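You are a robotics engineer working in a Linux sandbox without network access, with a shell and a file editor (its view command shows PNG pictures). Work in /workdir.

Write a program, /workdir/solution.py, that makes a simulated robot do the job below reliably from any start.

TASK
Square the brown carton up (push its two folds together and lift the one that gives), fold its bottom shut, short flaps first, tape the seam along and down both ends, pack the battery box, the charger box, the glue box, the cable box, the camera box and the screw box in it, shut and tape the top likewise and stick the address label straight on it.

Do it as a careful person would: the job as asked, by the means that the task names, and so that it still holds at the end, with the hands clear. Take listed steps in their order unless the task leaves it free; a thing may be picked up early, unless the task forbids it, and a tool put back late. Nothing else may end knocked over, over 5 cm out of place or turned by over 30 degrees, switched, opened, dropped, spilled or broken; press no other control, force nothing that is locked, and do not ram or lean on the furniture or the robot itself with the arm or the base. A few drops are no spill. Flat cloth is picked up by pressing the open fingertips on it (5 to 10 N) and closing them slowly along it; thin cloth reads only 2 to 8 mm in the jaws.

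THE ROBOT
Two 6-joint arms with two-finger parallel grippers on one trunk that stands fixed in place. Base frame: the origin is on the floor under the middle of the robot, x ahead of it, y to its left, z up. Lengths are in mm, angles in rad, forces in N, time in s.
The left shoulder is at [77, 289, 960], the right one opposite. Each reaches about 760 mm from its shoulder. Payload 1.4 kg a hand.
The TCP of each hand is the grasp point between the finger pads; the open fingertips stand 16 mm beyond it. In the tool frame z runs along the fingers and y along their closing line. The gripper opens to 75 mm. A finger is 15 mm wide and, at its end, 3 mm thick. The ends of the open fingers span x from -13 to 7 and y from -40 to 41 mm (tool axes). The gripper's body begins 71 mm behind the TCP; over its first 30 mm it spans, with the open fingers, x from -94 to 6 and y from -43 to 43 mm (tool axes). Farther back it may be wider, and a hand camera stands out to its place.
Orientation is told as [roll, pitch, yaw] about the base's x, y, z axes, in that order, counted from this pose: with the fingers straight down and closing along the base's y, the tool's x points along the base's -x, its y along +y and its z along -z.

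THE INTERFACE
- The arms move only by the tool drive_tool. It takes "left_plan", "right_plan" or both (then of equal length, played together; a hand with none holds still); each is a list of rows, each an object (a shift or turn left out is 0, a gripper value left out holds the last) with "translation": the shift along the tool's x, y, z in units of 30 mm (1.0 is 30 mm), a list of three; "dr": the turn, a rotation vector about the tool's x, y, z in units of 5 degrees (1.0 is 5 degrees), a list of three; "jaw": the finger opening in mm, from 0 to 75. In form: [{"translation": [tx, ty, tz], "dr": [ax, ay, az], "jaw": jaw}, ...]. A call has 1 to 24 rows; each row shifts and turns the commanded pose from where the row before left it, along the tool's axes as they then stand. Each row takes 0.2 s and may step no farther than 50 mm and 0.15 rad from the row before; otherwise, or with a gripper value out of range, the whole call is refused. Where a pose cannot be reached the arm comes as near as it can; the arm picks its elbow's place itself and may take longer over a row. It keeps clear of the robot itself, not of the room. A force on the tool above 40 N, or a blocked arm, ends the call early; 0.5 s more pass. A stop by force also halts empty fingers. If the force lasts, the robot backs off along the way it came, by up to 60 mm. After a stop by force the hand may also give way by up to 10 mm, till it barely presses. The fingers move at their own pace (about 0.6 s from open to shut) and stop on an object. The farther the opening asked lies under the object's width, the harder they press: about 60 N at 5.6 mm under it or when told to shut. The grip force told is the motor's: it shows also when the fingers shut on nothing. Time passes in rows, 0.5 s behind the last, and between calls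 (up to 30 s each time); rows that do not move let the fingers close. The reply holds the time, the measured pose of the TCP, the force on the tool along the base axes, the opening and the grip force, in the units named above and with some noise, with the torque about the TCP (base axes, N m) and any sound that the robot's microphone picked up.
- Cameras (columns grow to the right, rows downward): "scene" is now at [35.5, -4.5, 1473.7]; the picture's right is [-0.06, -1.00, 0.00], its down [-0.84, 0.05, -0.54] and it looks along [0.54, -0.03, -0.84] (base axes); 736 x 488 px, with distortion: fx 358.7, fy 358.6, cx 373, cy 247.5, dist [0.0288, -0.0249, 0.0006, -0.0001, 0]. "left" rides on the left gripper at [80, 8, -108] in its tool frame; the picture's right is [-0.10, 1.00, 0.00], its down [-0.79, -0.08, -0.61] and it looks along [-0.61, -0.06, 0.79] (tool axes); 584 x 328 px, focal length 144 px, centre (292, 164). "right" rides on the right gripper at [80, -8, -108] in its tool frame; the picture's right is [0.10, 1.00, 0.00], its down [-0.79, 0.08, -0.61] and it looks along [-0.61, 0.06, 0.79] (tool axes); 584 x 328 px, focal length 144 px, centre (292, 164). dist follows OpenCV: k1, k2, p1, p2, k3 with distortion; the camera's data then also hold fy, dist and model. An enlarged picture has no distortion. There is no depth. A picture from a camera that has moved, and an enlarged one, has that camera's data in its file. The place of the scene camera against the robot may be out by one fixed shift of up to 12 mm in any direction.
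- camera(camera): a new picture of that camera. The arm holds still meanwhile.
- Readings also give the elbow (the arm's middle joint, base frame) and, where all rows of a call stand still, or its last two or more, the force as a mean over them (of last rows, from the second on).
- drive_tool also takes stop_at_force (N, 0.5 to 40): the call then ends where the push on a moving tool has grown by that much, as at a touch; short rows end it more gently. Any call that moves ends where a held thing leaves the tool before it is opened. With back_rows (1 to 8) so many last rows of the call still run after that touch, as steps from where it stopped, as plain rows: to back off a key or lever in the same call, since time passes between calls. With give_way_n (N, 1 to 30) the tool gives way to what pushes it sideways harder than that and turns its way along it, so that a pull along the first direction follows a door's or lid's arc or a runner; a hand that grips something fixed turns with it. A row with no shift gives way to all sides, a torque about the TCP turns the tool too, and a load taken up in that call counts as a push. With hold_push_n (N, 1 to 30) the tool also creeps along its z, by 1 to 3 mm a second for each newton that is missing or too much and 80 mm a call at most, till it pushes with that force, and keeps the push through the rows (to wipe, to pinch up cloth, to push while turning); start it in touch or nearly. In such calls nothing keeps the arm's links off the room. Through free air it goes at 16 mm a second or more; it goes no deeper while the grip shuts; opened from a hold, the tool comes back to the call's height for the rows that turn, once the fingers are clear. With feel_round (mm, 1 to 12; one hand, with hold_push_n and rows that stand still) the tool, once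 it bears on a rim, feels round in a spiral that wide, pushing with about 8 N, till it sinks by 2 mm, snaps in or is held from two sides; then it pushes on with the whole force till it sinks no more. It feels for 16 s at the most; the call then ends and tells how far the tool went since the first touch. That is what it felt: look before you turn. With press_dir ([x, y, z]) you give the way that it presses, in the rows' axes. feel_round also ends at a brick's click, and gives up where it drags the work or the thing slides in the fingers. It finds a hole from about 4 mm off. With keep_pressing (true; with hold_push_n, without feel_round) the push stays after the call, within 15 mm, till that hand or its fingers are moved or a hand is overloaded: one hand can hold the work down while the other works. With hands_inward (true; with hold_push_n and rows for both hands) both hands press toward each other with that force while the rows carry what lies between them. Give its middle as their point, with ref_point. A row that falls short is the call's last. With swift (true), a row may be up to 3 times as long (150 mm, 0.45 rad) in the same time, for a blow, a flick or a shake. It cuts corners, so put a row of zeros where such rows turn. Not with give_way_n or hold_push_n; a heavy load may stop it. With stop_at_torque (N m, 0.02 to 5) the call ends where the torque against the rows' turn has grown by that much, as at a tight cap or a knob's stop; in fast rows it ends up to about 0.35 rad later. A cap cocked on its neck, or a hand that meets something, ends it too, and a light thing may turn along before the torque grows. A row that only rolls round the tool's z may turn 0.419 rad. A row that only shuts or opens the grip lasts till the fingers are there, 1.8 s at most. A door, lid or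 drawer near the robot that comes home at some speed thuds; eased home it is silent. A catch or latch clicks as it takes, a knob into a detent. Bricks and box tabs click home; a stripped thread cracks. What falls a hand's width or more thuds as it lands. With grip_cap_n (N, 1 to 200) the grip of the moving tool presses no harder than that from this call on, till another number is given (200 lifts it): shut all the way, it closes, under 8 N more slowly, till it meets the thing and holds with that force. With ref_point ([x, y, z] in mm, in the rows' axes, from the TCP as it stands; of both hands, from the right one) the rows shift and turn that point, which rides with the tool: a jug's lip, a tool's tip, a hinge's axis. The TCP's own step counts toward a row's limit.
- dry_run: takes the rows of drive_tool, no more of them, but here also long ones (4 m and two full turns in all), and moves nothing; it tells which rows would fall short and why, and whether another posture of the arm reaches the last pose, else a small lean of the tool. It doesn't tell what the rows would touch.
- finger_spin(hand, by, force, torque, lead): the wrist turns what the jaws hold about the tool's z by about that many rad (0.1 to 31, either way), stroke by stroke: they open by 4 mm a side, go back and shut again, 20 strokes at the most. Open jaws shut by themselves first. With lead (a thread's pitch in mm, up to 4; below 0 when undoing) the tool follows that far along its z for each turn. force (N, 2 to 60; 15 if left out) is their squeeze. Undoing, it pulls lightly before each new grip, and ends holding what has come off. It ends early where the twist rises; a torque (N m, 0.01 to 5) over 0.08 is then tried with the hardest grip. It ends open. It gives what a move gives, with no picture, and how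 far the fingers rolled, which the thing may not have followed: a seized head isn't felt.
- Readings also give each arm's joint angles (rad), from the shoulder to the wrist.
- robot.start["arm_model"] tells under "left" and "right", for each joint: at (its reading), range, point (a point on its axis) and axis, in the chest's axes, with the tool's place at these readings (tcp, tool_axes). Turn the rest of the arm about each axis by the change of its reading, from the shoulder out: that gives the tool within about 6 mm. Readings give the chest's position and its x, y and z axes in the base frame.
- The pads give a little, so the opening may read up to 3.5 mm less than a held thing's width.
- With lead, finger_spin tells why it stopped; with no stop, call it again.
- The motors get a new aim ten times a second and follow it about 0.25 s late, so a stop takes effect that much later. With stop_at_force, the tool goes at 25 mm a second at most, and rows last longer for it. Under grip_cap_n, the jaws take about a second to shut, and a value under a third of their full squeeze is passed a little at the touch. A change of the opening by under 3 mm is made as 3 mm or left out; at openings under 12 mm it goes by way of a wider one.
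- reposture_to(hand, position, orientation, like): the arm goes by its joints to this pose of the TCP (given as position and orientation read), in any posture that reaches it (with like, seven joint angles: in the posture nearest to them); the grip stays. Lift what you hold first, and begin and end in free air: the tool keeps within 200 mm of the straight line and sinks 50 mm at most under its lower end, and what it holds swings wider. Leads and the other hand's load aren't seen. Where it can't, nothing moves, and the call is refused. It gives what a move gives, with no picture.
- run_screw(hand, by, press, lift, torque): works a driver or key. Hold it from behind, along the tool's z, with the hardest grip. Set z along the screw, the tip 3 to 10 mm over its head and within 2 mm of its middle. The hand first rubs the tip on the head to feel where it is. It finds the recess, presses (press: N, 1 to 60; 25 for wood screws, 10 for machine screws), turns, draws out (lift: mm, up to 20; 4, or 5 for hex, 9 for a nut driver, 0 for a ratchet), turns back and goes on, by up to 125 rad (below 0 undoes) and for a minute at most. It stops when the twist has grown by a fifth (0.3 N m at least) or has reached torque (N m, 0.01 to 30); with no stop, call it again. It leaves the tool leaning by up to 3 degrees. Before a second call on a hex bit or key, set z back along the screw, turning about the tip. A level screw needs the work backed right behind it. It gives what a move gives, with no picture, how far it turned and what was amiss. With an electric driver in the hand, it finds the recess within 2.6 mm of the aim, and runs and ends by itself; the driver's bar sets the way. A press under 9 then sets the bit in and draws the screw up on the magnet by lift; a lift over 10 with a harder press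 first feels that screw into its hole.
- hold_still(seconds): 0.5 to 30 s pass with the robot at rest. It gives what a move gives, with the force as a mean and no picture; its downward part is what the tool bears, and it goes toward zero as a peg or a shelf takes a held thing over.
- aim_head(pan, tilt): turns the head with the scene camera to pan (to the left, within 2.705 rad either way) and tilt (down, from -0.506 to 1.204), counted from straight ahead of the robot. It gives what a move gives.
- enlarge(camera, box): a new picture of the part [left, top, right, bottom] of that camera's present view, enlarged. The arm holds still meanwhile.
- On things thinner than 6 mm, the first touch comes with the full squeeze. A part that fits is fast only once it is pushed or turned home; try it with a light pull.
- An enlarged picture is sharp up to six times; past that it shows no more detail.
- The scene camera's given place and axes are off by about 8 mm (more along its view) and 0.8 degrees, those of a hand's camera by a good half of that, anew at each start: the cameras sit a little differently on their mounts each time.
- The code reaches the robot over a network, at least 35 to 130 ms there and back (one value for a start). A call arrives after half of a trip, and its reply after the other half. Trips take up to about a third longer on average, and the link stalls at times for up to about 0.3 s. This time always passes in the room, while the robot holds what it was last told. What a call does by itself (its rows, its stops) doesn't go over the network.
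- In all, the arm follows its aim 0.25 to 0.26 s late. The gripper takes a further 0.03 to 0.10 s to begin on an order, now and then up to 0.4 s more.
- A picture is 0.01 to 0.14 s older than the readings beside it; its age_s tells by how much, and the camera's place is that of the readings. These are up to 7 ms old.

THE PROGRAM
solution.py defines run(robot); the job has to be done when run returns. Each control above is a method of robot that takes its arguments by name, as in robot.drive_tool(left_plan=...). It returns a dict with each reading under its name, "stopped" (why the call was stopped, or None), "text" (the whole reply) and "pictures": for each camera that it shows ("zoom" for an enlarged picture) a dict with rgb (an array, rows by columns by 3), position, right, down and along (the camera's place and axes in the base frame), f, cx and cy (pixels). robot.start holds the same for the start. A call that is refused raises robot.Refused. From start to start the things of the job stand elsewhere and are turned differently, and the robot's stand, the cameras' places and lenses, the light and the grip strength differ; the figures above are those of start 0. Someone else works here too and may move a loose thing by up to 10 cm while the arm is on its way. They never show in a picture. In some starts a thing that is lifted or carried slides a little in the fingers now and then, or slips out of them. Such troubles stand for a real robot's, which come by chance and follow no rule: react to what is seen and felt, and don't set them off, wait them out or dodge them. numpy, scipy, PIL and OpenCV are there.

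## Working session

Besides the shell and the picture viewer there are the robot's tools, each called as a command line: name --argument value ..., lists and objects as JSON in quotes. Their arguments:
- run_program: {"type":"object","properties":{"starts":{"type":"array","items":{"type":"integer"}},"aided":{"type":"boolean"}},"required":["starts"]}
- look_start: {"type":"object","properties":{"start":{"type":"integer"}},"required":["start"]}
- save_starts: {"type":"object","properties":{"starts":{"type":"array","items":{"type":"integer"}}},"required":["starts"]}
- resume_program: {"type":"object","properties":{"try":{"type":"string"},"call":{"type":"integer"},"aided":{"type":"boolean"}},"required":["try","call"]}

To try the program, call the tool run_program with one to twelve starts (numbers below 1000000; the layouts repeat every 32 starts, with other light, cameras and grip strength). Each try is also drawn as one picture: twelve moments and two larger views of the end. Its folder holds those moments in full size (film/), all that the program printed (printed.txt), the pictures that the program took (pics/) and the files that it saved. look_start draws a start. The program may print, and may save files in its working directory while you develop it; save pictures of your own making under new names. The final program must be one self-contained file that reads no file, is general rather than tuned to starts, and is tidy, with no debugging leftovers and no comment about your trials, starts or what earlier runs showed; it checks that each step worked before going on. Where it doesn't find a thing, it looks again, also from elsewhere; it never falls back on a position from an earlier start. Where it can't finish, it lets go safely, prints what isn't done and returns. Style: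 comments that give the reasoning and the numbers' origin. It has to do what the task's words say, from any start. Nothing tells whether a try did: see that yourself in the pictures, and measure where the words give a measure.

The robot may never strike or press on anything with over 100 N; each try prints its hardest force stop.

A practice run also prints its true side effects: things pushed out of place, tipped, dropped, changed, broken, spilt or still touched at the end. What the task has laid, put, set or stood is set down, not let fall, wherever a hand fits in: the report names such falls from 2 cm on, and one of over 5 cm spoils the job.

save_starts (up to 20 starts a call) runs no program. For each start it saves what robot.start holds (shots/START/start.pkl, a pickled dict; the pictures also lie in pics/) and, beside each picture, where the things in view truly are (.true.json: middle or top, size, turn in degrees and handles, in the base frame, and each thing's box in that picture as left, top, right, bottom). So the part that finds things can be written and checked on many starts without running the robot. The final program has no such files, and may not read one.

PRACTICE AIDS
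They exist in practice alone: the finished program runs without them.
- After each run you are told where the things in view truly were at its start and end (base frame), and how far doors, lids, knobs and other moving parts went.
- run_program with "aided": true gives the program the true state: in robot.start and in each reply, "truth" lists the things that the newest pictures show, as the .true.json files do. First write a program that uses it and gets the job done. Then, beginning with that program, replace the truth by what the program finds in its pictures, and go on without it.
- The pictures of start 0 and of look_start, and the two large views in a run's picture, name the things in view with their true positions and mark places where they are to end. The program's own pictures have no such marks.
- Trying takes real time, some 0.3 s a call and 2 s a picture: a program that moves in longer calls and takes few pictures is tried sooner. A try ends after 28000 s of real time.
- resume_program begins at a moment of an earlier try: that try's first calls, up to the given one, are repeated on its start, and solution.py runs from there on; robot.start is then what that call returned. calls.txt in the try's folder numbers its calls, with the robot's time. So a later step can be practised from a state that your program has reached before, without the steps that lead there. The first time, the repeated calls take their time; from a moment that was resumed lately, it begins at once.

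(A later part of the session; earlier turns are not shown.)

View /workdir/tmp/t.png

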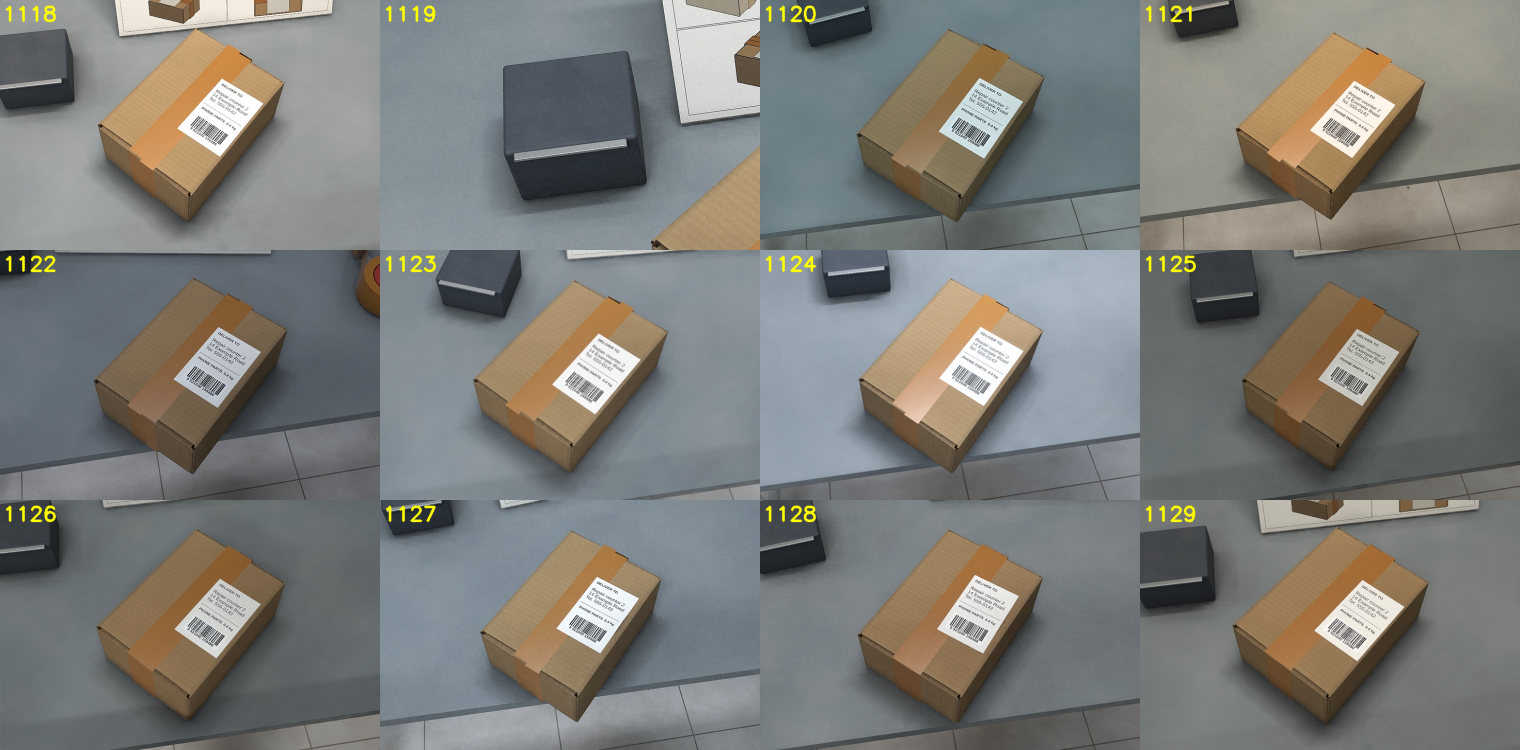

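```bash
cd /workdir && sed -n 1,330p src/job.py
```

```text
# ---------------------------------------------------------------- the job

class Job:
    def __init__(self, robot):
        self.robot, self.arms = robot, Arms(robot)
        self.scene = Scene(robot, self.arms)
        self.world, self.plan = self.scene.world, None
        self.held, self.packed, self.gun_home = {}, set(), None
        self.tape_laid = self.label_laid = False

    @property
    def carton(self):
        return self.world["carton"]

    @property
    def tipped(self):
        return round(self.carton[TIPPED])

    def supposing(self, entries, values):
        """The carton's state with these entries changed."""
        state = self.carton.copy()
        state[entries] = values
        return state

    def expect(self, entries, values):
        """Note what a move should have done to the carton, so that the next look seeks it there."""
        self.world["carton"] = self.supposing(entries, values)

    def flaps(self, short):
        """The entries of the state for the short or the long flaps that are uppermost."""
        return np.array([0, 2]) + (4 if self.tipped == 1 else 8) + (0 if short else 1)

    def shut(self, short):
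        """Flaps that are known to be shut for good have exactly 90 degrees."""
        return np.all(self.carton[self.flaps(short)] == 90)

    def long_flaps(self):
        """The angles of the near long flap, which is the left hand's, and of the far one."""
        angles = self.carton[self.flaps(short=False)]
        return angles[::-1] if self.tipped == 1 else angles

    def check_carton(self, *others):
        """Look at the carton with the arms out of the way; one that holds the gun is aside already."""
        self.scene.rest(*(hand for hand in HANDS if hand == "left" or hand not in self.held))
        if not others and self.tipped in TOP and self.shut(short=True) and not self.shut(short=False):
            others = [self.supposing(self.flaps(short=False), angles) for angles in itertools.product((53, 25, 0), repeat=2)]
        self.scene.see_carton(*others)

    def confirm_carton(self):
        """Someone may have moved it while the hands were on their way."""
        before = self.carton
        if not self.scene.locate("carton", [self.scene.look_closer("carton")], (8, 8, 3), play=15) or distance(before, self.carton) > 12:
            raise Failed("the carton is not where it was")
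        self.world["carton"] = before

    # ---- taking and putting

    def holds(self, hand):
        """Whether the hand still has its load; a lost one is forgotten."""
        if hand in self.held and self.held[hand][0] != "label" and self.arms.width(hand) < 10:
            print(f"the {self.held[hand][0]} has slipped out")
            self.forget(hand)
        return hand in self.held

    def forget(self, hand):
        arm = self.arms.arm[hand]
        arm.load, arm.point, arm.carried = (0.0, np.zeros(3)), TIP, EMPTY
        self.held.pop(hand, None)

    def note_grip(self, hand, name, grasp):
        arm, held = self.arms.arm[hand], inverse(grasp)
        self.held[hand] = name, grasp
        self.scene.on_table.discard(name)
        arm.carried = balls_of(name, held)
        if name == "gun":
            arm.load = GUN_WEIGHT, held[0] + held[1] @ GUN_BALANCE

    def best_grasp(self, name, grasps):
        blocks = self.scene.blocks(name)
        return best_of(grasps, lambda grasp: self.plan.grasp_room(name, self.world[name], grasp, blocks))

    def still_there(self, hand, name):
        """Whether the hand sees the thing under it; if not, someone has moved it and it is sought anew."""
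        if self.scene.locate_under(hand, name):
            return True
        self.scene.rest(hand)
        self.scene.find(name)
        return False

    def take(self, name, grasp):
        """Pick a thing up. False if it has been moved, so that the grasp must be chosen anew."""
        arms, scene, hand = self.arms, self.scene, hand_for(name)
        planned, width = compose(frame_of(name, self.world[name]), grasp), width_in(name, grasp)
        jaw = best_of((width + 24, width + 14), lambda jaw: 2 * scene.room(hand, planned, scene.blocks(name), jaw=jaw))[0]
        scene.go(hand, shifted(planned, 55 * Z), jaw=min(jaw, 75))
        if not self.still_there(hand, name):
            return False
        pose = compose(frame_of(name, self.world[name]), grasp)
        if np.any(np.array(apart(pose, planned)) > (12, 8)) or width_in(name, grasp) != width:
            return False
        arms.line(hand, shifted(pose, 28 * Z), step=15)
        arms.settle(hand, tries=3)
        arms.line(hand, pose, step=8)
        arms.settle(hand, within=3, tries=1)
        # The fingers centre the thing between them; any other miss stays in the grasp.
        miss = pose[1].T @ (arms.pose(hand)[0] - pose[0]) * (1, 0, 1)
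        arms.grip(hand, 0, grip_cap_n=200 if name == "gun" else 40)
        if not 10 < arms.grip(hand, 0) < width + 8:
            arms.grip(hand, min(jaw, 75))
            arms.shift(hand, 55 * Z, step=15)
            self.plan.missed.append(pose)
            raise Failed(f"the fingers did not close on the {name}")
        self.note_grip(hand, name, squared(shifted(grasp, grasp[1] @ miss)))
        self.world[name] = self.world[name] + skew_of(grasp) * Z
        arms.shift(hand, 55 * Z, step=12)
        return self.holds(hand)

    def let_go(self, hand, opening):
        if not self.holds(hand):
            raise Failed("the load was lost on the way")
        self.forget(hand)
        self.arms.grip(hand, min(self.arms.width(hand) + opening, 75), grip_cap_n=200)

    def put(self, hand, place):
        """The hand aims 2 mm too low, so that the load stands before the fingers open."""
        arms, scene, (name, grasp) = self.arms, self.scene, self.held[hand]
        pose = compose(frame_of(name, place), grasp)
        scene.go(hand, shifted(pose, 55 * Z))
        arms.line(hand, shifted(pose, 14 * Z), step=12)
        arms.settle(hand, within=2.5, tries=2)
        arms.line(hand, shifted(pose, -2 * Z), step=4)
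        too_high = max(-arms.lag(hand)[2], 0)
        if name in BOXES and too_high > 15 and place is not self.world[name]:
            # The box has slid far in the fingers, or another one (18 mm high at least) has come to lie here. It goes
            # back to where it was taken: the hand is in the way of a look, and a load is not carried off the table.
            arms.shift(hand, 60 * Z, step=15)
            self.put(hand, self.world[name])
            scene.rest(hand)
            scene.moved_boxes()
            raise Failed(f"the {name} did not come down at its new place")
        self.let_go(hand, 16)
        self.world[name] = np.array(place[:3])
        scene.on_table.add(name)
        arms.shift(hand, (60 + too_high) * Z, step=15)
        scene.locate_under(hand, name)

    def refind(self, name):
        """Seek a thing that is neither in a hand nor known to be on the table."""
        if name in self.scene.on_table or self.holds(hand_for(name)):
            return
        self.scene.rest()
        # A fallen box whose outline does not fit well may lean on others or lie on one.
        for _ in range(3 if name in BOXES else 0):
            if self.scene.seek(name, least=0.85):
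                return
            if not self.push_off(name):
                break
        self.scene.find(name)

    def push_off(self, name):
        """Push a box off the ones that it rests on. False if it is not in sight or there is no room for that."""
        arms, scene = self.arms, self.scene
        place = scene.patch_of(name, TABLE + 15)
        poses, mark = ([], -1) if place is None else self.plan.pushing(name, place)
        if mark < -0.3:
            return False
        scene.go("left", shifted(poses[0], 60 * Z), jaw=0)
        arms.line("left", poses[0], step=10)
        arms.settle("left")
        arms.follow({"left": poses[1:]}, step=6)
        arms.line("left", shifted(blend(poses[-1], poses[-2], 0.4), 60 * Z), step=12)
        scene.rest("left")
        scene.moved_boxes()
        return True

    def draw_near(self, name, end, lean):
        """A fingertip presses on the thing, the harder the heavier it is, and takes it along."""
        arms, scene, hand, start = self.arms, self.scene, hand_for(name), self.world[name]
        scene.go(hand, drawing_pose(name, start, lean, 35), jaw=0)
        if not self.still_there(hand, name) or distance(start, self.world[name]) > 30:
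            return
        start = self.world[name]
        arms.line(hand, drawing_pose(name, start, lean, 12), step=12)
        arms.settle(hand, within=2, tries=3)
        arms.line(hand, drawing_pose(name, start, lean), push=-(6 if name == "gun" else 3) * Z, step=4)
        arms.line(hand, drawing_pose(name, end, lean), step=8)
        arms.shift(hand, 35 * Z, push=0 * Z, step=9)
        self.world[name] = vec(*end[:2], start[2])
        self.still_there(hand, name)

    def park(self, name, may_wait=False):
        """Move a box or the gun out of the way of the work, if possible to where it can be taken upright. One that
        may wait is not dragged through a narrow gap, where it could catch and topple."""
        hand = hand_for(name)
        for _ in range(6):
            self.refind(name)
            if self.holds(hand):
                return self.put(hand, self.plan.parking(*self.held[hand])[0])
            grasps, blocks = grasps_for(name), self.scene.obstacles(name)
            marks = [min(self.plan.grasp_room(name, self.world[name], grasp, blocks), 0.6) - 0.3 * (abs(skew_of(grasp)) > 10) for grasp in grasps]
            if max(marks) < (-0.3 if name == "gun" else 0.35):
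                end, lean, mark = self.plan.drawing(name)
                if may_wait and max(*marks, mark - 0.7) < 0:
                    return
                if mark > max(max(marks) + 0.5, -0.5):
                    self.draw_near(name, end, lean)
                    continue
            likely = [grasps[k] for k in np.argsort(np.negative(marks), kind="stable")[:4] if marks[k] > max(max(marks) - 0.25, -0.6)]
            if not likely:
                raise Failed(f"the {name} lies out of reach")
            self.take(name, best_of(likely, lambda grasp: 0.4 + self.plan.parking(name, squared(grasp))[1])[0])
        raise Failed(f"the {name} could not be picked up")

    def fetch(self, name):
        """Take a box or the gun with the upright grasp that its use needs."""
        for _ in range(5):
            self.refind(name)
            if self.holds(hand_for(name)):
                return
            grasp, mark = self.best_grasp(name, grasps_for(name, upright=True))
            if mark < 0.1:
                self.park(name)
            else:
                self.take(name, grasp)
        raise Failed(f"the {name} could not be picked up")

    # ---- getting ready

    def look_round(self):
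        self.arms.start_afresh()
        self.scene.survey()
        self.plan, self.gun_home = Plan(self.scene), self.world["gun"].copy()

    def make_room(self):
        """Things in the way go first, the leftmost before the others; then the boxes that cannot be taken upright."""
        for name, _ in list(self.held.values()):
            self.park(name)
        for limit, names in ((0, ("gun", *BOXES)), (0.6, BOXES)):
            for name in sorted(names, key=lambda name: -self.world[name][1]):
                self.refind(name)
                if self.plan.out_of_the_way(name, self.world[name]) < limit:
                    self.park(name, may_wait=limit > 0)

    def keep_room(self):
        """Someone may have moved a box back into the way, and the gun may have slipped out there."""
        lost = ["gun"] * ("gun" not in self.scene.on_table)
        self.scene.rest()
        self.refind("gun")
        for name in lost + self.scene.moved_boxes():
            if self.plan.out_of_the_way(name, self.world[name]) < 0:
                self.park(name)
        self.scene.rest()

    def see_lying(self):
        """Look at the carton on its long wall. Once its walls have been raised, their angle is measured too."""
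        self.scene.rest()
        if self.carton[WALLS] != FLAT:
            self.check_carton(*(self.supposing(WALLS, walls) for walls in (55, 20, 5)))
        elif not self.scene.locate("carton", [self.scene.look_closer("carton")], play=40):
            self.scene.find("carton")
            self.scene.turn_right_way_round(self.scene.look_closer("carton"))

    def slide_flat(self, end):
        """Two fingertips press on the carton, 4 N each, and take it along. If it stands askew, they flatten it first."""
        arms, start, walls = self.arms, self.carton[:3], self.carton[WALLS]
        across, blocks = turn(Z, -(start[2] + wrap(end[2] - start[2]) / 2)) @ Y, self.scene.blocks("carton")

        def poses(hand, option):
            spot = vec(0, -HALF_WIDE, TABLE + 2 * CARD) + SIDE[hand] * option[0] * across
            way = [local(flat_between(start, end, t), *spot) for t in np.linspace(0, 1, 5)]
            facing = heading(way[2] - SHOULDER[hand])
            return [tip_at(point, leaning(facing, option[1], 0, 60 * SIDE[hand])) for point in way]

        def rating(hand, option):
            return min(self.scene.room(hand, pose, blocks, (0, 0, -4)) for pose in poses(hand, option)[::2])

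        def above(hand, angle, height):
            """Over the upper layer's spot while the walls have this angle."""
            return shifted(ways[hand][0], turn(Z, start[2]) @ vec(0, 1 - cos(angle), sin(angle)) * 2 * HALF_WIDE + height * Z)

        spreads = (150, 110) if abs(across[1]) > 0.8 and walls < 10 else (110,)
        ways = both(lambda hand: poses(hand, best_of(itertools.product(spreads, (15, 30, 45, 0, 55)), functools.partial(rating, hand))[0]))
        for hand in HANDS:
            self.scene.go(hand, above(hand, walls, 30), jaw=0)
        arms.follow(both(lambda hand: [above(hand, angle, 12) for angle in (*np.arange(walls, FLAT, -10), 0)]), step=12)
        arms.together(lambda hand: ways[hand][0], lambda hand: -4 * Z, step=4)
        slip = both(lambda hand: (arms.spot(hand) - arms.spot(hand, ways[hand][0])) * (1, 1, 0))
        arms.follow(both(lambda hand: [shifted(pose, slip[hand]) for pose in ways[hand][1:]]), step=8)
        for _ in range(2):
            # Friction holds the soft arms back: they go on by what they lack.
            lack = both(lambda hand: (arms.spot(hand, ways[hand][-1]) + slip[hand] - arms.spot(hand)) * (1, 1, 0))
            arms.together(lambda hand: shifted(arms.goal(hand), 0.8 * lack[hand]), step=6)
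        arms.together(lambda hand: shifted(arms.goal(hand), -arms.lag(hand) * (1, 1, 0)))
        # Walls that have been up before spring back to about 7 degrees.
        self.expect([0, 1, 2, WALLS], (*end, min(walls, 7)))
        arms.together(lambda hand: shifted(arms.goal(hand), (29 + 3 * self.carton[WALLS]) * Z), lambda hand: 0 * Z, step=9)

    def lay_ready(self):
        """Drag the flat carton to the squaring place, 30 degrees at most at a time."""
        stops = self.plan.drag_route(self.carton[:3]) if distance(self.carton, self.plan.squaring) > 12 else []
        for stop in stops:
            beyond = np.zeros(3)
            for _ in range(8):
                if distance(self.carton, stop) < (12 if stop is stops[-1] else 25):
                    break
                aim = flat_between(self.carton, stop, 30 / max(30, abs(wrap(stop[2] - self.carton[2]))))
                self.slide_flat(aim + beyond)
                self.see_lying()
                # The arms bend more than their readings tell: the next drag allows for most of what this one fell short.
                short = aim - self.carton[:3]
                beyond = np.clip(0.7 * (beyond + vec(*short[:2], wrap(short[2]))), (-12, -12, -3), (12, 12, 3))
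            else:
                raise Failed("the flat carton does not follow the fingers")

    # ---- squaring up

    def hold_ledge(self):
        """The lower layer's flap juts 4 mm beyond the upper one's, with a gap between them: the left fingertip feels
        for the table, goes into that gap and holds the lower layer down."""
        arms, scene = self.arms, self.scene
        arms.arm["left"].point = TIP_CORNER
        scene.go("left", ledge_pose(self.carton, -150, TABLE + 30), jaw=0, but=["carton"] if self.carton[WALLS] < 10 else ())
        if not scene.locate("carton", [scene.look("left")], (4, 4, 1), play=10):
            self.confirm_carton()
        place = self.carton[:3]
        arms.line("left", ledge_pose(place, -150, TABLE + 10), step=10)
        arms.settle("left")
        arms.line("left", ledge_pose(place, -150, TABLE - 5), step=2)
```

```bash
cd /workdir && sed -n 330,943p src/job.py | head -c 29000
```

```text
        arms.line("left", ledge_pose(place, -150, TABLE - 5), step=2)
        table = arms.spot("left")[2]
        # Right in against the upper layer before it presses, or it slips off the ledge; the carton yields by 4 mm.
        # A raised upper layer is no such stop, and would catch on a hand that had gone in as far.
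        depth, yielded = (-125, 4) if self.carton[WALLS] < 4.5 else (-132, 0)
        for ahead in (-146, depth - yielded):
            arms.line("left", ledge_pose(place, ahead, table + 6), step=4)
            arms.settle("left", within=1, tries=3)
        arms.line("left", ledge_pose(place, depth, table + 1), step=2)
        arms.line("left", arms.goal("left"), push=turn(Z, place[2]) @ LEDGE_PUSH, rows=4)
        self.expect(slice(2), local(place, yielded, 0, 0)[:2])

    def raise_wall(self, place, angles, table, force=1.5):
        push = turn(Z, place[2]) @ vec(0, sin(angles[-1] + 30), cos(angles[-1])) * force
        self.arms.follow({"right": [lifting_pose(place, angle, table) for angle in angles]}, push={"right": push}, step=6)

    def square_once(self):
        arms, scene, table = self.arms, self.scene, TABLE + 2.5
        self.hold_ledge()
        place, walls, K = self.carton[:3], self.carton[WALLS], turn(Z, self.carton[2])
        if walls < 25:
            beside = shifted(lifting_pose(place, 0), -K @ Y * 17)
            scene.go("right", shifted(beside, 30 * Z), jaw=0, but=["carton"])
            arms.line("right", shifted(beside, 10 * Z), step=10)
            arms.settle("right", within=2, tries=2)
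            arms.line("right", shifted(beside, -3 * Z), push=-3 * Z, step=4)
            table = arms.spot("right")[2]
            # Slowly, or the fingertip sticks on the table and then jumps at the card.
            arms.line("right", tip_at(local(place, -35, -286, table), beside[1]), push=K @ vec(0, 4, -3), step=1.5)
            self.raise_wall(place, (3, 6, 10), table, 3)
            self.raise_wall(place, (15, 20, 30, 40), table)
            self.expect(WALLS, 38)
            if not scene.locate("carton", [scene.look_closer("carton")], (8, 8, 3, 10)) or self.carton[WALLS] < 20:
                self.raise_wall(place, (30, 20, 10, 3), table, 0)
                self.expect(WALLS, FLAT + 1)
                raise Failed("the right fold did not give")
            walls = 40
        else:
            walls = max(walls - 25, 20)
            scene.go("right", shifted(lifting_pose(place, walls), -K @ Y * 40), jaw=0, but=["carton"])
        for angles in np.split(np.linspace(walls, 90, 6), 2):
            self.raise_wall(place, angles, table)
            # The creases alone hold the finger back by 20 mm at most.
            if np.linalg.norm(arms.lag("right")) > 35:
                self.raise_wall(place, np.linspace(angles[-1], 20, 4), table, 0)
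                raise Failed("the walls are caught")
        # The creases spring back by a third, and less the longer they are held: so the walls go as far as they can.
        self.raise_wall(place, (105, 120, 135, 148), table)
        arms.hold(8)
        self.raise_wall(place, (135, 120, 105, 90, 75, 60), table, 0)
        arms.shift("right", K @ vec(0, -50, 20))
        arms.line("left", arms.goal("left"), push=0 * Z, rows=3)
        arms.shift("left", K @ vec(-20, 0, 35), step=10)
        self.expect(WALLS, 88)

    def square_up(self):
        for tries in itertools.count():
            self.see_lying()
            if self.carton[WALLS] > 85:
                break
            if tries == 4:
                raise Failed("the walls spring back")
            self.keep_room()
            if self.carton[WALLS] < 25 or distance(self.carton, self.plan.squaring) > 50:
                self.lay_ready()
            self.square_once()
            self.arms.arm["left"].point = TIP
        self.plan.keep_out = self.plan.keep_out_when_square

    # ---- moving the carton

    def carry(self, way_from):
        """Both fingertips squeeze the end walls and take the carton through the stops that way_from gives."""
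        self.keep_room()
        arms, way = self.arms, way_from(self.carton)
        leans, mark = self.plan.pokes(way, self.scene.blocks("carton"))
        if mark < -0.6:
            raise Failed("the hands cannot get at the carton's ends")
        # Once taped it cannot shear, and is turned with as much more squeeze as the arms have room for.
        firm = squeeze_for(way) * (1.5 if self.tipped and way[-1][2] else 1)

        def go(stop, off=0.0, squeeze=0.0, effort=lambda hand: 0, lead=both(lambda hand: 0), **options):
            arms.together(lambda hand: shifted(poke_pose(hand, stop, leans[hand], off), lead[hand]),
                          lambda hand: turn(Z, stop[1]) @ Y * -SIDE[hand] * squeeze + effort(hand), **options)

        def share(last, stop, hand):
            """Each hand bears half the weight in the air, and half the friction, a third of that, on the table."""
            half = (CARTON_WEIGHT + BOX_WEIGHT * len(self.packed)) / 2
            if way[1][0][2] > way[0][0][2] + 1:
                return half * Z * (stop is not way[-1])
            return half / 3 * unit(poke_pose(hand, stop, leans[hand])[0] - poke_pose(hand, last, leans[hand])[0])

        for hand in HANDS:
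            self.scene.go(hand, poke_pose(hand, way[0], leans[hand], 40), jaw=0)
        if not self.scene.locate("carton", [self.scene.look(hand) for hand in HANDS], (8, 8, 3, 3), play=15):
            self.confirm_carton()
        way = way_from(self.carton)
        go(way[0], 17)
        arms.settle(*HANDS, within=2, tries=2)
        lead, K = both(lambda hand: 0), turn(Z, way[0][1])
        for last_try in (False, False, True):
            go(way[0], 2, lead=lead, step=5)
            go(way[0], squeeze=firm, lead=lead, rows=4)
            miss = both(lambda hand: K @ (K.T @ (way[0][0] - arms.spot(hand)) * (1, 0, 1)))
            # Fingertips at unequal heights would shear the open tube; off its centre of mass, the carton would swing
            # round between them. Then they are set on anew.
            shears = not self.tipped and abs((miss["left"] - miss["right"])[2]) > 3.5
            swings = way[-1][2] and np.linalg.norm(miss["left"] + miss["right"]) / 2 > 5
            if last_try or not (shears or swings):
                break
            go(way[0], lead=lead, rows=3)
            lead = both(lambda hand: lead[hand] + miss[hand])
            go(way[0], 17, lead=lead, step=8)
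        if abs(np.linalg.norm(arms.spot("left") - arms.spot("right")) - 2 * (HALF_LONG + CARD)) > 15:
            raise Failed("the fingertips are not on the end walls")
        # An arm that pauses far behind its command may be taken for blocked, and would then let go.
        with arms.without_pause():
            for last, stop in zip(way, way[1:]):
                go(stop, squeeze=firm, effort=functools.partial(share, last, stop), step=18, rows=3)
            go(way[-1], rows=3)
        go(way[-1], 40, step=8)

    def move_to(self, place):
        for _ in range(3):
            if distance(self.carton, place) < 14:
                return
            self.carry(lambda start: moving_way(start, place, self.tipped))
            self.expect(slice(3), place)
            self.check_carton()
        raise Failed("the carton does not go where it should")

    def tip_till(self, tipped):
        """The open tube is taken only once, straight from where it was squared up: each squeeze may shear it."""
        self.check_carton()
        for _ in range(5):
            if self.tipped == tipped:
                return
            if self.tipped > 0:
                self.move_to(self.plan.tipping)
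            elif self.carton[WALLS] < 75:
                self.square_up()
            before = self.carton
            self.carry(lambda start: tipping_way(start, self.plan.tipping, self.tipped))
            self.expect([0, 1, 2, TIPPED], (*self.plan.tipping, self.tipped + 1))
            # It may have stayed as it was, or, once one end is shut, have swung on by another quarter.
            self.check_carton(before, *[self.supposing(TIPPED, (self.tipped + 1) % 4)] * (self.tipped > 1))
        raise Failed("the carton does not tip over")

    # ---- flaps

    def fold(self, pose_of, normal_of, stages, force, most):
        """Both fingertips follow their flaps through stages that give each hand an angle. Each pushes the harder the
        more its flap lags, and also along the flap against any slipping of more than 4 mm: nearer the crease it would
        shove the whole carton."""
        arms, first, forces = self.arms, stages[0], both(lambda hand: vec(force, 0.5))
        for hand in HANDS:
            self.scene.go(hand, shifted(pose_of(hand, first[hand], 18), 35 * Z), jaw=0)
        self.confirm_carton()
        arms.together(lambda hand: pose_of(hand, first[hand], 18), step=12)
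        arms.settle(*HANDS, within=2.5, tries=2)
        arms.together(lambda hand: pose_of(hand, first[hand]), lambda hand: 2 * normal_of(hand, first[hand]), step=6)
        for done, angles in enumerate(stages[1:]):
            axes = both(lambda hand: np.array([normal_of(hand, angles[hand]), normal_of(hand, angles[hand] - 90)]))
            for _ in range(3):
                arms.together(lambda hand: pose_of(hand, angles[hand]), lambda hand: forces[hand] @ axes[hand], step=9, rows=2)
                lags = both(lambda hand: axes[hand] @ arms.lag(hand))
                forces = both(lambda hand: np.clip(forces[hand] + 0.2 * (lags[hand] - np.clip(lags[hand], (0, 0), (0, 4))), (1, -1.5), (most, 3.5)))
                if np.max(list(lags.values())) < 7:
                    break
            if np.max(list(lags.values())) > 25:
                arms.follow(both(lambda hand: [pose_of(hand, stage[hand], 10) for stage in stages[done::-1]]), push=both(lambda hand: 0 * Z), step=12)
                raise Failed("a flap does not give")
            if min(along for _, along in lags.values()) < -22:
                raise Failed("a fingertip has slipped off its flap")

    def fold_short_flaps(self):
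        """They stay shut only after they have been bent far in and held there; the longer while the carton is empty,
        for then a long flap that rubs on them shoves it away."""
        arms, top, entries, (near, far) = self.arms, TOP[self.tipped], self.flaps(short=True), self.long_flaps()
        # The hands keep midway between the edges of the long flaps.
        place = local(self.carton, FLAP * (sin(near) - sin(far)) / 2, 0, self.carton[2])

        def pose_of(hand, angle, off=3.0):
            return short_flap_pose(hand, place, top, angle, off)

        def normal_of(hand, angle):
            return turn(Z, place[2]) @ vec(0, -SIDE[hand] * cos(angle), -sin(angle))

        angles = (min(0, *self.carton[entries]), 20, 40, 60, 80, 100, 120, 140, 155)
        self.fold(pose_of, normal_of, [dict.fromkeys(HANDS, angle) for angle in angles], 3, 4)
        arms.hold(4 if self.packed else 8)
        arms.follow(both(lambda hand: [pose_of(hand, angle) for angle in (130, 100, 70, 50)]), push=both(lambda hand: 0 * Z), step=10)
        arms.together(lambda hand: shifted(arms.goal(hand), 75 * Z - 30 * normal_of(hand, 0)), step=20)
        self.expect(entries, 88)
        self.check_carton()
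        if min(self.carton[entries]) < 70:
            raise Failed("a short flap springs back too far")
        self.expect(entries, 90)

    def long_flap_normal(self, hand, angle):
        return turn(Z, self.carton[2]) @ vec(SIDE[hand] * cos(angle), 0, -sin(angle))

    def break_crease(self, stiff):
        """Bend only that hand's long flap. The other crease has been bent before and is too weak to hold the carton
        against it, so the other fingertip backs the wall, 10 mm below its crease."""
        def pose_of(hand, angle, off=3.0):
            return long_flap_pose(hand, self.carton, TOP[self.tipped] - 77 * (hand != stiff), angle, off)

        stages = [{**dict.fromkeys(HANDS, 0), stiff: angle} for angle in range(0, 71, 10)]
        self.fold(pose_of, self.long_flap_normal, stages, 5, 8)
        self.arms.follow(both(lambda hand: [pose_of(hand, stage[hand], 18) for stage in stages[::-1]]), push=both(lambda hand: 0 * Z), step=12)
        self.check_carton()

    def crease_long_flaps(self):
        """Both at once, so that their pushes cancel. Held shut for a while, they spring back to about 53 degrees: near
        enough for one hand to shut both."""
        arms, place, top, entries = self.arms, self.carton[:3], TOP[self.tipped], self.flaps(short=False)

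        def pose_of(hand, angle, off=3.0):
            return long_flap_pose(hand, place, top, angle, off)

        angles = np.linspace(min(self.carton[entries]) - 3, 90, 10)
        self.fold(pose_of, self.long_flap_normal, [dict.fromkeys(HANDS, angle) for angle in angles], 5, 8)
        arms.together(lambda hand: pose_of(hand, 90), lambda hand: -9 * Z, rows=2)
        arms.hold(7)
        away = both(lambda hand: turn(Z, place[2]) @ Y * SIDE[hand])
        arms.together(lambda hand: pose_of(hand, 90), lambda hand: 0 * Z, rows=2)
        arms.follow(both(lambda hand: [pose_of(hand, 70), pose_of(hand, 50, 8), pose_of(hand, 30, 15),
                                       shifted(pose_of(hand, 30, 15), 150 * away[hand] + 30 * Z)]), step=12)
        self.expect(entries, 53)
        self.check_carton()
        if min(self.carton[entries]) < 30:
            raise Failed("a long flap springs back too far")

    def fold_flaps(self):
        """A short flap that stands a few degrees too high jams the long ones, so a second try begins with it too, if the
        long flaps leave the 95 mm that a hand needs between them."""
        self.check_carton()
        self.move_to(self.plan.tipping if self.tipped == 1 else self.plan.packing)
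        if not self.shut(short=True) or 2 * HALF_WIDE - FLAP * sum(map(sin, self.long_flaps())) > 95:
            self.fold_short_flaps()
        if self.long_flaps().min() < 15 < self.long_flaps().max():
            self.break_crease(HANDS[self.long_flaps().argmin()])
        self.crease_long_flaps()

    # ---- tape

    def see_gun_in_hand(self):
        if not self.holds("right"):
            raise Failed("the tape gun was lost")
        views = [self.scene.look("right"), self.scene.look_closer("slip")]
        if not self.scene.locate("slip", views, (3, 1, 3, 2, 6, 3), play=15, least=GLIMPSED):
            raise Failed("the tape gun does not sit in the hand as it should")
        held = gun_in_hand(self.world["slip"])
        self.note_grip("right", "gun", inverse(held))
        self.arms.arm["right"].point = held[0] + held[1] @ ROLLER
        return held

    def shut_long_flaps(self, place, top):
        """The open left fingers come down astride the seam and close in as the flaps go down."""
        arms = self.arms
        arms.arm["left"].point = TIP_CORNER
        self.scene.go("left", straddle_pose(place, top, 75), jaw=75)
        self.confirm_carton()
        arms.settle("left", within=2, tries=2)
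        arms.line("left", straddle_pose(place, top, 44), step=10, jaw=68)
        if self.carton[self.flaps(short=False)].min() < 80:
            for above, jaw, force in ((32, 58, 5), (18, 48, 9)):
                arms.line("left", straddle_pose(place, top, above), push=-force * Z, step=6, jaw=jaw, rows=2)
        arms.bear("left", straddle_pose(place, top, 0), HOLD_PUSH, step=6, jaw=42)
        if arms.spot("left")[2] > top + 13:
            raise Failed("the long flaps do not go down")
        self.expect(self.flaps(short=False), 89)

    def lay_tape(self):
        """Up the far right end wall, along the seam and down the other end, never leaving the card: tape holds only
        where the roller has pressed it, and is cut some 80 mm beyond the last such place. The soft hold lets the
        carton slide a little, so both edges are found by feel."""
        arms, scene, place, top = self.arms, self.scene, self.carton[:3], TOP[self.tipped]
        K, held, aside = turn(Z, place[2]), inverse(self.held["right"][1]), 0.0

        def roll(along, height, pitch, push=(0, 0), step=7):
            nonlocal aside
            arms.line("right", taping_pose(place, held, along, height, pitch, aside), push=K @ vec(0, *push), step=step, swing=4)
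            if not self.holds("right"):
                raise Failed("the tape gun was lost")
            off, along, height = K.T @ (arms.spot("right") - vec(*place[:2], 0))
            aside = np.clip(aside - 0.5 * off, -14, 14)
            # Going on from here would shove the carton across the table.
            if abs(along) < HALF_LONG - 20 and height < top - 8:
                raise Failed("the roller has left the top of the carton")
            return along, height

        scene.go("right", taping_pose(place, held, -190, top - 20, 25))
        self.shut_long_flaps(place, top)
        roll(-160, top - 55, 25, step=15)
        held = self.see_gun_in_hand()
        roll(-150, top - 55, 25)
        arms.settle("right", within=3)
        wall, _ = roll(-135, top - 55, 25, (5.5, 0), step=4)
        wall, _ = roll(min(wall, -130), top - 21, 25, (5.5, 0))
        for ahead in (18, 24, 30):
            # The arm yields 8 mm a newton, and the roller would shoot that far past the edge: so it eases off first.
            for up in range(-10, 24, 5):
                along, _ = roll(wall, top + up, 25, (2, 0))
                if along > wall + 10:
                    break
            _, height = roll(max(along, wall + ahead), top + 10, 25, (0.7, -6))
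            if height > top:
                break
        else:
            raise Failed("the roller slips back off the carton's edge")
        for along in (60, 105):
            _, height = roll(wall + along, height, 20, (1, -6))
        # The tape now holds the flaps; the left hand makes way and holds the carton by the far flap.
        arms.shift("left", 40 * Z, push=0 * Z, step=10)
        arms.arm["left"].point = TIP
        pin = self.plan.pin_for(place, top, held)
        scene.go("left", pin_pose(place, top, pin, 30), jaw=0, but=["carton"])
        arms.bear("left", pin_pose(place, top, pin, -4), HOLD_PUSH, step=6)
        for along, pitch in ((140, 10), (175, 0), (205, -25), (235, -50)):
            _, height = roll(wall + along, height, pitch, (1, -6))
        for beyond in range(245, 285, 4):
            along, lower = roll(wall + beyond, height, -55, (1, -4))
            if lower < height - 8:
                break
        if lower > height - 15:
            # It is still on the edge, and would climb back.
            along, lower = roll(along, height - 9, -55, (0, -4))
        along, _ = roll(along, lower - 5, -58, (-5.5, -1))
        along, _ = roll(along, top - 30, -58, (-5.5, -1))
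        for down in (1, 3, 4):
            along, height = roll(along, top - 55, -58, (-5.5, -down))
            if height < top - 48:
                break
        roll(along + 25, top - 55, -45)
        roll(along + 42, top - 58, -25)
        roll(along + 42, top + 55, -25, step=12)
        arms.shift("left", vec(0, 30, 40), push=0 * Z, step=12)

    def lay_gun_down(self):
        """Where it was taken, unless the hand can hardly get there any more with the hold that it now has."""
        if self.holds("right"):
            place, grasp = self.world["gun"], self.held["right"][1]
            if self.plan.grasp_room("gun", place, grasp, self.scene.blocks("gun")) < 0:
                place = self.plan.parking("gun", grasp)[0]
            self.put("right", place)

    def tape(self):
        self.check_carton()
        if not self.tape_laid:
            if distance(self.carton, self.plan.taping) > 14:
                self.lay_gun_down()
                self.move_to(self.plan.taping)
            if self.long_flaps().min() < 35:
                self.lay_gun_down()
                self.fold_flaps()
                self.move_to(self.plan.taping)
            if not self.holds("right"):
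                self.world["slip"] = np.zeros(6)
                self.fetch("gun")
                self.check_carton()
            self.lay_tape()
            self.tape_laid = True
        self.scene.rest("left")
        self.lay_gun_down()
        self.check_carton()
        taped, self.tape_laid = self.scene.sees_tape(TOP[self.tipped]), False
        if not taped:
            raise Failed("the tape does not run along the seam and down both ends")
        self.expect(self.flaps(short=False), 90)

    # ---- packing

    def over_carton(self):
        """The left hand's pose above the open top."""
        return best_of((entry_pose(self.carton, lean) for lean in (12, 18, 24, 30)), lambda pose: self.scene.room("left", pose, []))[0]

    @contextlib.contextmanager
    def in_carton(self, pose):
        """The left hand goes from over the carton to 10 mm above this pose, and afterwards out again."""
        arms, entry = self.arms, self.arms.goal("left")
        self.confirm_carton()
        arms.settle("left", within=3, tries=2)
        arms.line("left", shifted(pose, 38 * Z), step=15)
        arms.line("left", shifted(pose, 10 * Z), step=10)
        yield
        arms.line("left", blend(pose, entry, 0.2), step=8)
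        arms.line("left", entry, step=20)

    def put_in(self, name):
        arms, scene = self.arms, self.scene
        self.check_carton()
        if name not in scene.on_table and not self.holds("left"):
            # It has slipped out of the fingers, maybe over the carton.
            scene.go("left", self.over_carton())
            if scene.sees_inside(name):
                return self.packed.add(name)
        if self.holds("left") and distance(self.carton, self.plan.packing) > 14:
            self.park(name)
        self.move_to(self.plan.packing)
        self.fetch(name)
        grasp = self.held["left"][1]
        scene.go("left", self.over_carton())
        if not self.holds("left"):
            raise Failed("the load was lost on the way")
        with self.in_carton(packing_pose(self.carton, name, grasp)):
            arms.shift("left", -12 * Z, step=4)
            self.let_go("left", 13)
            self.packed.add(name)
        if not scene.sees_inside(name):
            scene.rest()
            if scene.seek(name):
                self.packed.remove(name)
                raise Failed("the box lies on the table")

    def centre_in_carton(self, name):
        """A box that lies on others must keep clear of the short flaps; else it is taken again and slid to the middle."""
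        arms, scene, grasp = self.arms, self.scene, grasps_for(name, upright=True)[0]
        for _ in range(2):
            self.check_carton()
            place = self.world[name] = berth(self.carton, name)
            # The near flap hides about half of it.
            scene.locate(name, [scene.look_closer("carton")], (6, 15, 3), play=15, least=0.3)
            off = turn(Z, self.carton[2]) @ Y
            off *= off[:2] @ (self.world[name] - place)[:2]
            if np.linalg.norm(off) < leeway(name, place[3]):
                return
            scene.go("left", self.over_carton(), jaw=BOXES[name][1] + 14)
            with self.in_carton(shifted(packing_pose(self.carton, name, grasp), off)):
                arms.settle("left", within=2, tries=2)
                arms.shift("left", -10 * Z, step=4)
                arms.grip("left", 0, grip_cap_n=40)
                try:
                    arms.line("left", shifted(arms.pose("left"), 2 * Z - off), step=3)
                    arms.settle("left", tries=3)
                finally:
                    arms.grip("left", BOXES[name][1] + 13, grip_cap_n=200)

    def pack(self, name):
        if name not in self.packed:
            self.put_in(name)
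        if LANES[name][1]:
            self.centre_in_carton(name)

    # ---- label

    def take_label(self):
        arms, scene, plan = self.arms, self.scene, self.plan
        scene.feeder = self.world["label"][:3]
        if plan.labelling_needs(self.carton[:3])[1] < 0.5:
            self.move_to(plan.choose(places_near(self.carton, range(325, 461, 15), range(-20, -261, -20), range(0, 61, 15)), plan.labelling_needs))
        grasp = plan.label_grasp(self.carton)[0]

        def pose(along, up):
            return label_pose(self.world["label"], along, self.world["label"][3] + up, *grasp)

        def on_feeder():
            return scene.locate("label", [scene.look("left")], (5, 5, 2, 5), play=12)

        # The label will slant as the fingers do: they rise first, amply, so that they do not dig it into the feeder.
        rise = LABEL_STIFF * cos(grasp[2]) + 5
        for along in LABEL_GRIP + vec(0, 3, 6):
            scene.go("left", pose(-95, 30), jaw=24)
            if not on_feeder():
                raise Failed("the label is not where it was")
            arms.line("left", pose(-75, 0), step=12)
            arms.settle("left")
            if np.linalg.norm(arms.lag("left")) > 8:
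                raise Failed("the hand is caught on its way to the label")
            arms.line("left", pose(along, 0), step=6)
            arms.settle("left", tries=2)
            arms.line("left", pose(along, rise), step=3)
            # The jaws cannot tell so thin a thing: it counts as held unless it is seen on the feeder afterwards.
            self.held["left"] = "label", grasp[:2]
            arms.grip("left", 0)
            arms.follow({"left": [pose(along - back, rise + up) for back, up in ((10, 8), (30, 25), (60, 60), (100, 140))]}, step=7)
            if not on_feeder():
                return
            self.forget("left")
        raise Failed("the label has stayed on its feeder")

    def dab(self, spot, along, across, then=lambda: None):
        """The right fingertip presses on the label with 4 N."""
        self.arms.line("right", dab_pose(spot, along, across, 12), step=15)
        self.arms.line("right", dab_pose(spot, along, across), push=-4 * Z, step=4)
        then()
        self.arms.line("right", dab_pose(spot, along, across, 12), push=0 * Z, step=6)

    def lay_label(self):
        arms, scene, top = self.arms, self.scene, TOP[3]
        self.world["label"] = np.r_[scene.feeder, LABEL_HEIGHT]
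        if scene.locate("label", [scene.look_closer("label")], (8, 8, 3)):
            self.forget("left")
        elif not self.holds("left"):
            scene.find("label")
        if not self.holds("left"):
            self.take_label()
            self.confirm_carton()
        spot, grasp = label_spot(self.carton), self.held["left"][1]
        # It hangs down at about 47 degrees.
        hanging = np.array([(21, 0, -22, 38), (50, 0, -51, 38)])
        arms.arm["left"].carried = carried_along(hanging, inverse(label_pose(np.zeros(3), 0, 0, *grasp)))
        scene.go("left", label_pose(spot, -11, top + 110, *grasp))
        arms.line("left", label_pose(spot, -11, top + 88, *grasp))
        arms.settle("left")
        # Its far end touches first, and the hand swings down about that.
        arms.follow({"left": [label_pose(spot, along, top + up, *grasp) for along, up in ((-11, 70), (-21, 55), (-31, 35), (-39, 18), (-42, 10))]}, step=6)
        arms.arm["left"].carried = EMPTY

        def slip_off():
            arms.grip("left", 14)
            self.forget("left")
            self.label_laid = True
            arms.line("left", label_pose(spot, -85, top + 11, *grasp), step=5)

        scene.go("right", dab_pose(spot, 42, 0, 40), jaw=0)
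        self.dab(spot, 42, 0, slip_off)
        arms.line("left", label_pose(spot, -130, top + 50, *grasp))
        scene.rest("left")

    def stick_label(self):
        arms, scene = self.arms, self.scene
        self.check_carton()
        if not self.label_laid:
            self.lay_label()
        spot = label_spot(self.carton)
        scene.go("right", dab_pose(spot, 0, 0, 40), jaw=0)
        for along, across in ((0, 0), (-42, 22), (-42, -22), (42, -22), (42, 22)):
            self.dab(spot, along, across)
        arms.shift("right", 40 * Z)
        self.check_carton()
        self.world["label"] = np.r_[spot, TOP[3]]
        if not scene.locate("label", [scene.look_closer("carton")]):
            raise Failed("the label is not on the carton")

    def return_gun(self):
        for _ in range(4):
            self.refind("gun")
            if self.holds("right") and self.plan.grasp_room("gun", self.gun_home, self.held["right"][1], self.scene.blocks("gun")) > -0.8:
                self.put("right", self.gun_home)
            self.lay_gun_down()
            # Well within the 50 mm and 30 degrees that are allowed.
            if np.linalg.norm((self.world["gun"] - self.gun_home)[:2]) < 25 and abs(wrap(self.world["gun"][2] - self.gun_home[2])) < 15:
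                return
            blocks = self.scene.blocks("gun")
            grasp, mark = best_of(grasps_for("gun"), lambda grasp: min(self.plan.grasp_room("gun", self.world["gun"], grasp, blocks),
                                                                  
```

```bash
cd /workdir && sed -n 330,943p src/job.py | tail -c +29001
```

```text
    self.plan.grasp_room("gun", self.gun_home, squared(grasp), blocks)))
            if mark < -0.3:
                self.park("gun")
            else:
                self.take("gun", grasp)
        raise Failed("the tape gun could not be put back")

    # ---- the whole

    def free_hands(self):
        """Whatever is still held is laid down."""
        if self.holds("left") and self.held["left"][0] in BOXES:
            self.park(self.held["left"][0])
        self.scene.rest()

    def steps(self):
        def closing(end):
            return [(f"fold the {end} flaps", self.fold_flaps), (f"tape the {end}", self.tape)]

        return [("look round", self.look_round), ("make room", self.make_room), ("square the carton up", self.square_up),
                ("turn its bottom up", lambda: self.tip_till(1)), *closing("bottom"), ("stand it upright", lambda: self.tip_till(3)),
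                *((f"pack the {name} box", functools.partial(self.pack, name)) for name in BOXES),
                *closing("top"), ("stick the label on", self.stick_label)]

    def back_off(self):
        """Stop pushing, then draw the hands back along their fingers and up; out of the carton straight up."""
        arms = self.arms
        arms.play(both(lambda hand: [arms.pose(hand)] * 3), push=both(lambda hand: 0 * Z))
        for hand in HANDS:
            if not self.holds(hand):
                self.forget(hand)
            p, R = arms.goal(hand)
            if hand == "left" and self.tipped == 3 and p[2] < TOP[3] + 60 and gap(np.array([(*p, 0)]), [self.scene.block_of("carton")]) < -15 \
                    and self.carton[self.flaps(short=True)].max() < 45:
                arms.line(hand, self.over_carton(), step=12)
                continue
            options = [(p - back * R[:, 2] + up * Z, R) for back, up in ((35, 35), (0, 45), (40, 0), (0, 0))]
            if self.held.get(hand, "-")[0] == "gun" and abs(R[2, 2]) < 0.5:
                # The roller comes off an end wall first.
                outward = turn(Z, self.carton[2]) @ Y
                outward *= np.sign(outward @ (arms.spot(hand) - local(self.carton, 0, 0, 0)))
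                options = [(p + out * outward + up * Z, R) for out, up in ((25, 70), (0, 70), (0, 0))]
            arms.line(hand, best_of(options, lambda pose: 1 + self.scene.room(hand, pose, []))[0], step=12)

    def attempt(self, name, step):
        """Each step begins by looking, so after a mishap it can simply be begun again."""
        for _ in range(6):
            try:
                step()
                return True
            except (Failed, self.robot.Refused) as trouble:
                print(f"{name}: {trouble}")
            try:
                self.back_off()
            except (Failed, self.robot.Refused) as trouble:
                print(f"backing off: {trouble}")
        return False


def run(robot):
    job = Job(robot)
    steps = job.steps()
    while steps and job.attempt(*steps[0]):
        del steps[0]
    tidying = [("put the tape gun back", job.return_gun)] * (job.gun_home is not None) + [("clear the hands", job.free_hands)]
    steps += [step for step in tidying if not job.attempt(*step)]
    print("Not done: " + "; ".join(name for name, _ in steps) if steps else "The parcel is packed, taped and labelled.")
```

```bash
cd /workdir && grep -n "feeder" src/scene.py src/plan.py | head -20 && cat src/dbg.py | sed -n 60,110p && ./mk.sh src/dbg.py && python3 -m py_compile solution.py
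```

```text
src/scene.py:26:        self.on_table, self.feeder, self.overview = set(), None, None
src/scene.py:161:        self.feeder = world["label"][:3]
src/scene.py:181:        self.feeder = world["label"][:3]
src/scene.py:184:        """The blocks that stay: the board, made thick, and the feeder with the label that juts from it."""
src/scene.py:185:        if self.feeder is None:
src/scene.py:188:        return [(middle + 40 * K[:, 0], K, half + 40 * X), (local(self.feeder, 14, 0, TABLE + 38), turn(Z, self.feeder[2]), vec(72, 60, 38))]
src/plan.py:145:        Steep fingers bend the label against its feeder, and may squeeze it out."""
def send(self, commands, jaw, options):
    try: _send(self, commands, jaw, options)
    finally:
        r = self.reply
        log(f'm{len(commands) - 1}', *(f"{h[0]}:{np.round(self.spot(h)).astype(int)} lag{np.round(self.lag(h)).astype(int)} P{np.round(self.arm[h].push).astype(int)} w{self.width(h):.0f}{lead_of(self, h, commands[-1][h])}" for h in commands[0]),
            r['stopped'] or '', *(v for k, v in r.items() if 'sound' in k or 'heard' in k or 'reach' in k), *(w(self) for w in WATCH))
Arms.send = send
def traced(name, f):
    def g(self, *a, **k):
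        log('>', name, *(x for x in a if isinstance(x, (str, int)) or (isinstance(x, np.ndarray) and x.size < 5))); NOW['depth'] += 1
        try: return f(self, *a, **k)
        except Exception as e:
            log('EXC', name, repr(e)); raise
        finally: NOW['depth'] -= 1
    return g
for _n in ('look_round make_room refind push_off take put park keep_room slide_flat hold_ledge square_once carry draw_near fold_short_flaps crease_long_flaps see_gun_in_hand shut_long_flaps lay_tape tape pack '
           'centre_in_carton take_label stick_label return_gun back_off').split():
    if hasattr(Job, _n): setattr(Job, _n, traced(_n, getattr(Job, _n)))
STOP_AFTER = None
_attempt = Job.attempt
def attempt(self, name, step):
    log('=====', name)
    REC['states'].append((NOW['n'], name, pickle.dumps((self.world, {h: vars(a) for h, a in self.arms.arm.items()}, self.scene.on_table, self.scene.feeder, self.scene.grey,
                                                        self.held, self.packed, self.gun_home, self.plan and {k: v for k, v in vars(self.plan).items() if k != 'scene'}))))
    try: ok = _attempt(self, name, step)
    except Exception:
        log(traceback.format_exc()); print(traceback.format_exc()[-700:]); ok = False
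    if name == 'look round' and ok:
        REC['world'] = copy.deepcopy(self.world); p = self.plan
        log('PLAN', p.tipping, p.taping, p.packing, p.squaring, 'table', self.world['table'].ravel(), 'board', self.world['board'])
        for k in ('carton', 'gun', 'label', *BOXES): log(k, self.world[k][:3], true_of(k))
    pickle.dump(REC, open('rec.pkl', 'wb'))
    return ok and name != STOP_AFTER
Job.attempt = attempt
OLDS = None
_steps = Job.steps
def steps(self):
    s = _steps(self)
    if not OLDS: return s
    OLD = min(OLDS, key=lambda o: abs(o[0] - self.robot.start['t']))
    import base64
    world, arm, self.scene.on_table, self.scene.feeder, self.scene.grey, self.held, self.packed, self.gun_home, plan = pickle.loads(base64.b64decode(OLD[2]))
    self.world.update(world); self.plan = Plan.__new__(Plan); vars(self.plan).update(plan, scene=self.scene)
    for h in HANDS:
        vars(self.arms.arm[h]).update(arm[h]); log(h, 'off', apart(self.arms.pose(h), self.arms.goal(h)))
    self.scene.aim(*HEAD[0])
    return s[[name for name, _ in s].index(OLD[1]):]
Job.steps = steps
_run = run
def run(robot):
    _run(Spy(robot))
```

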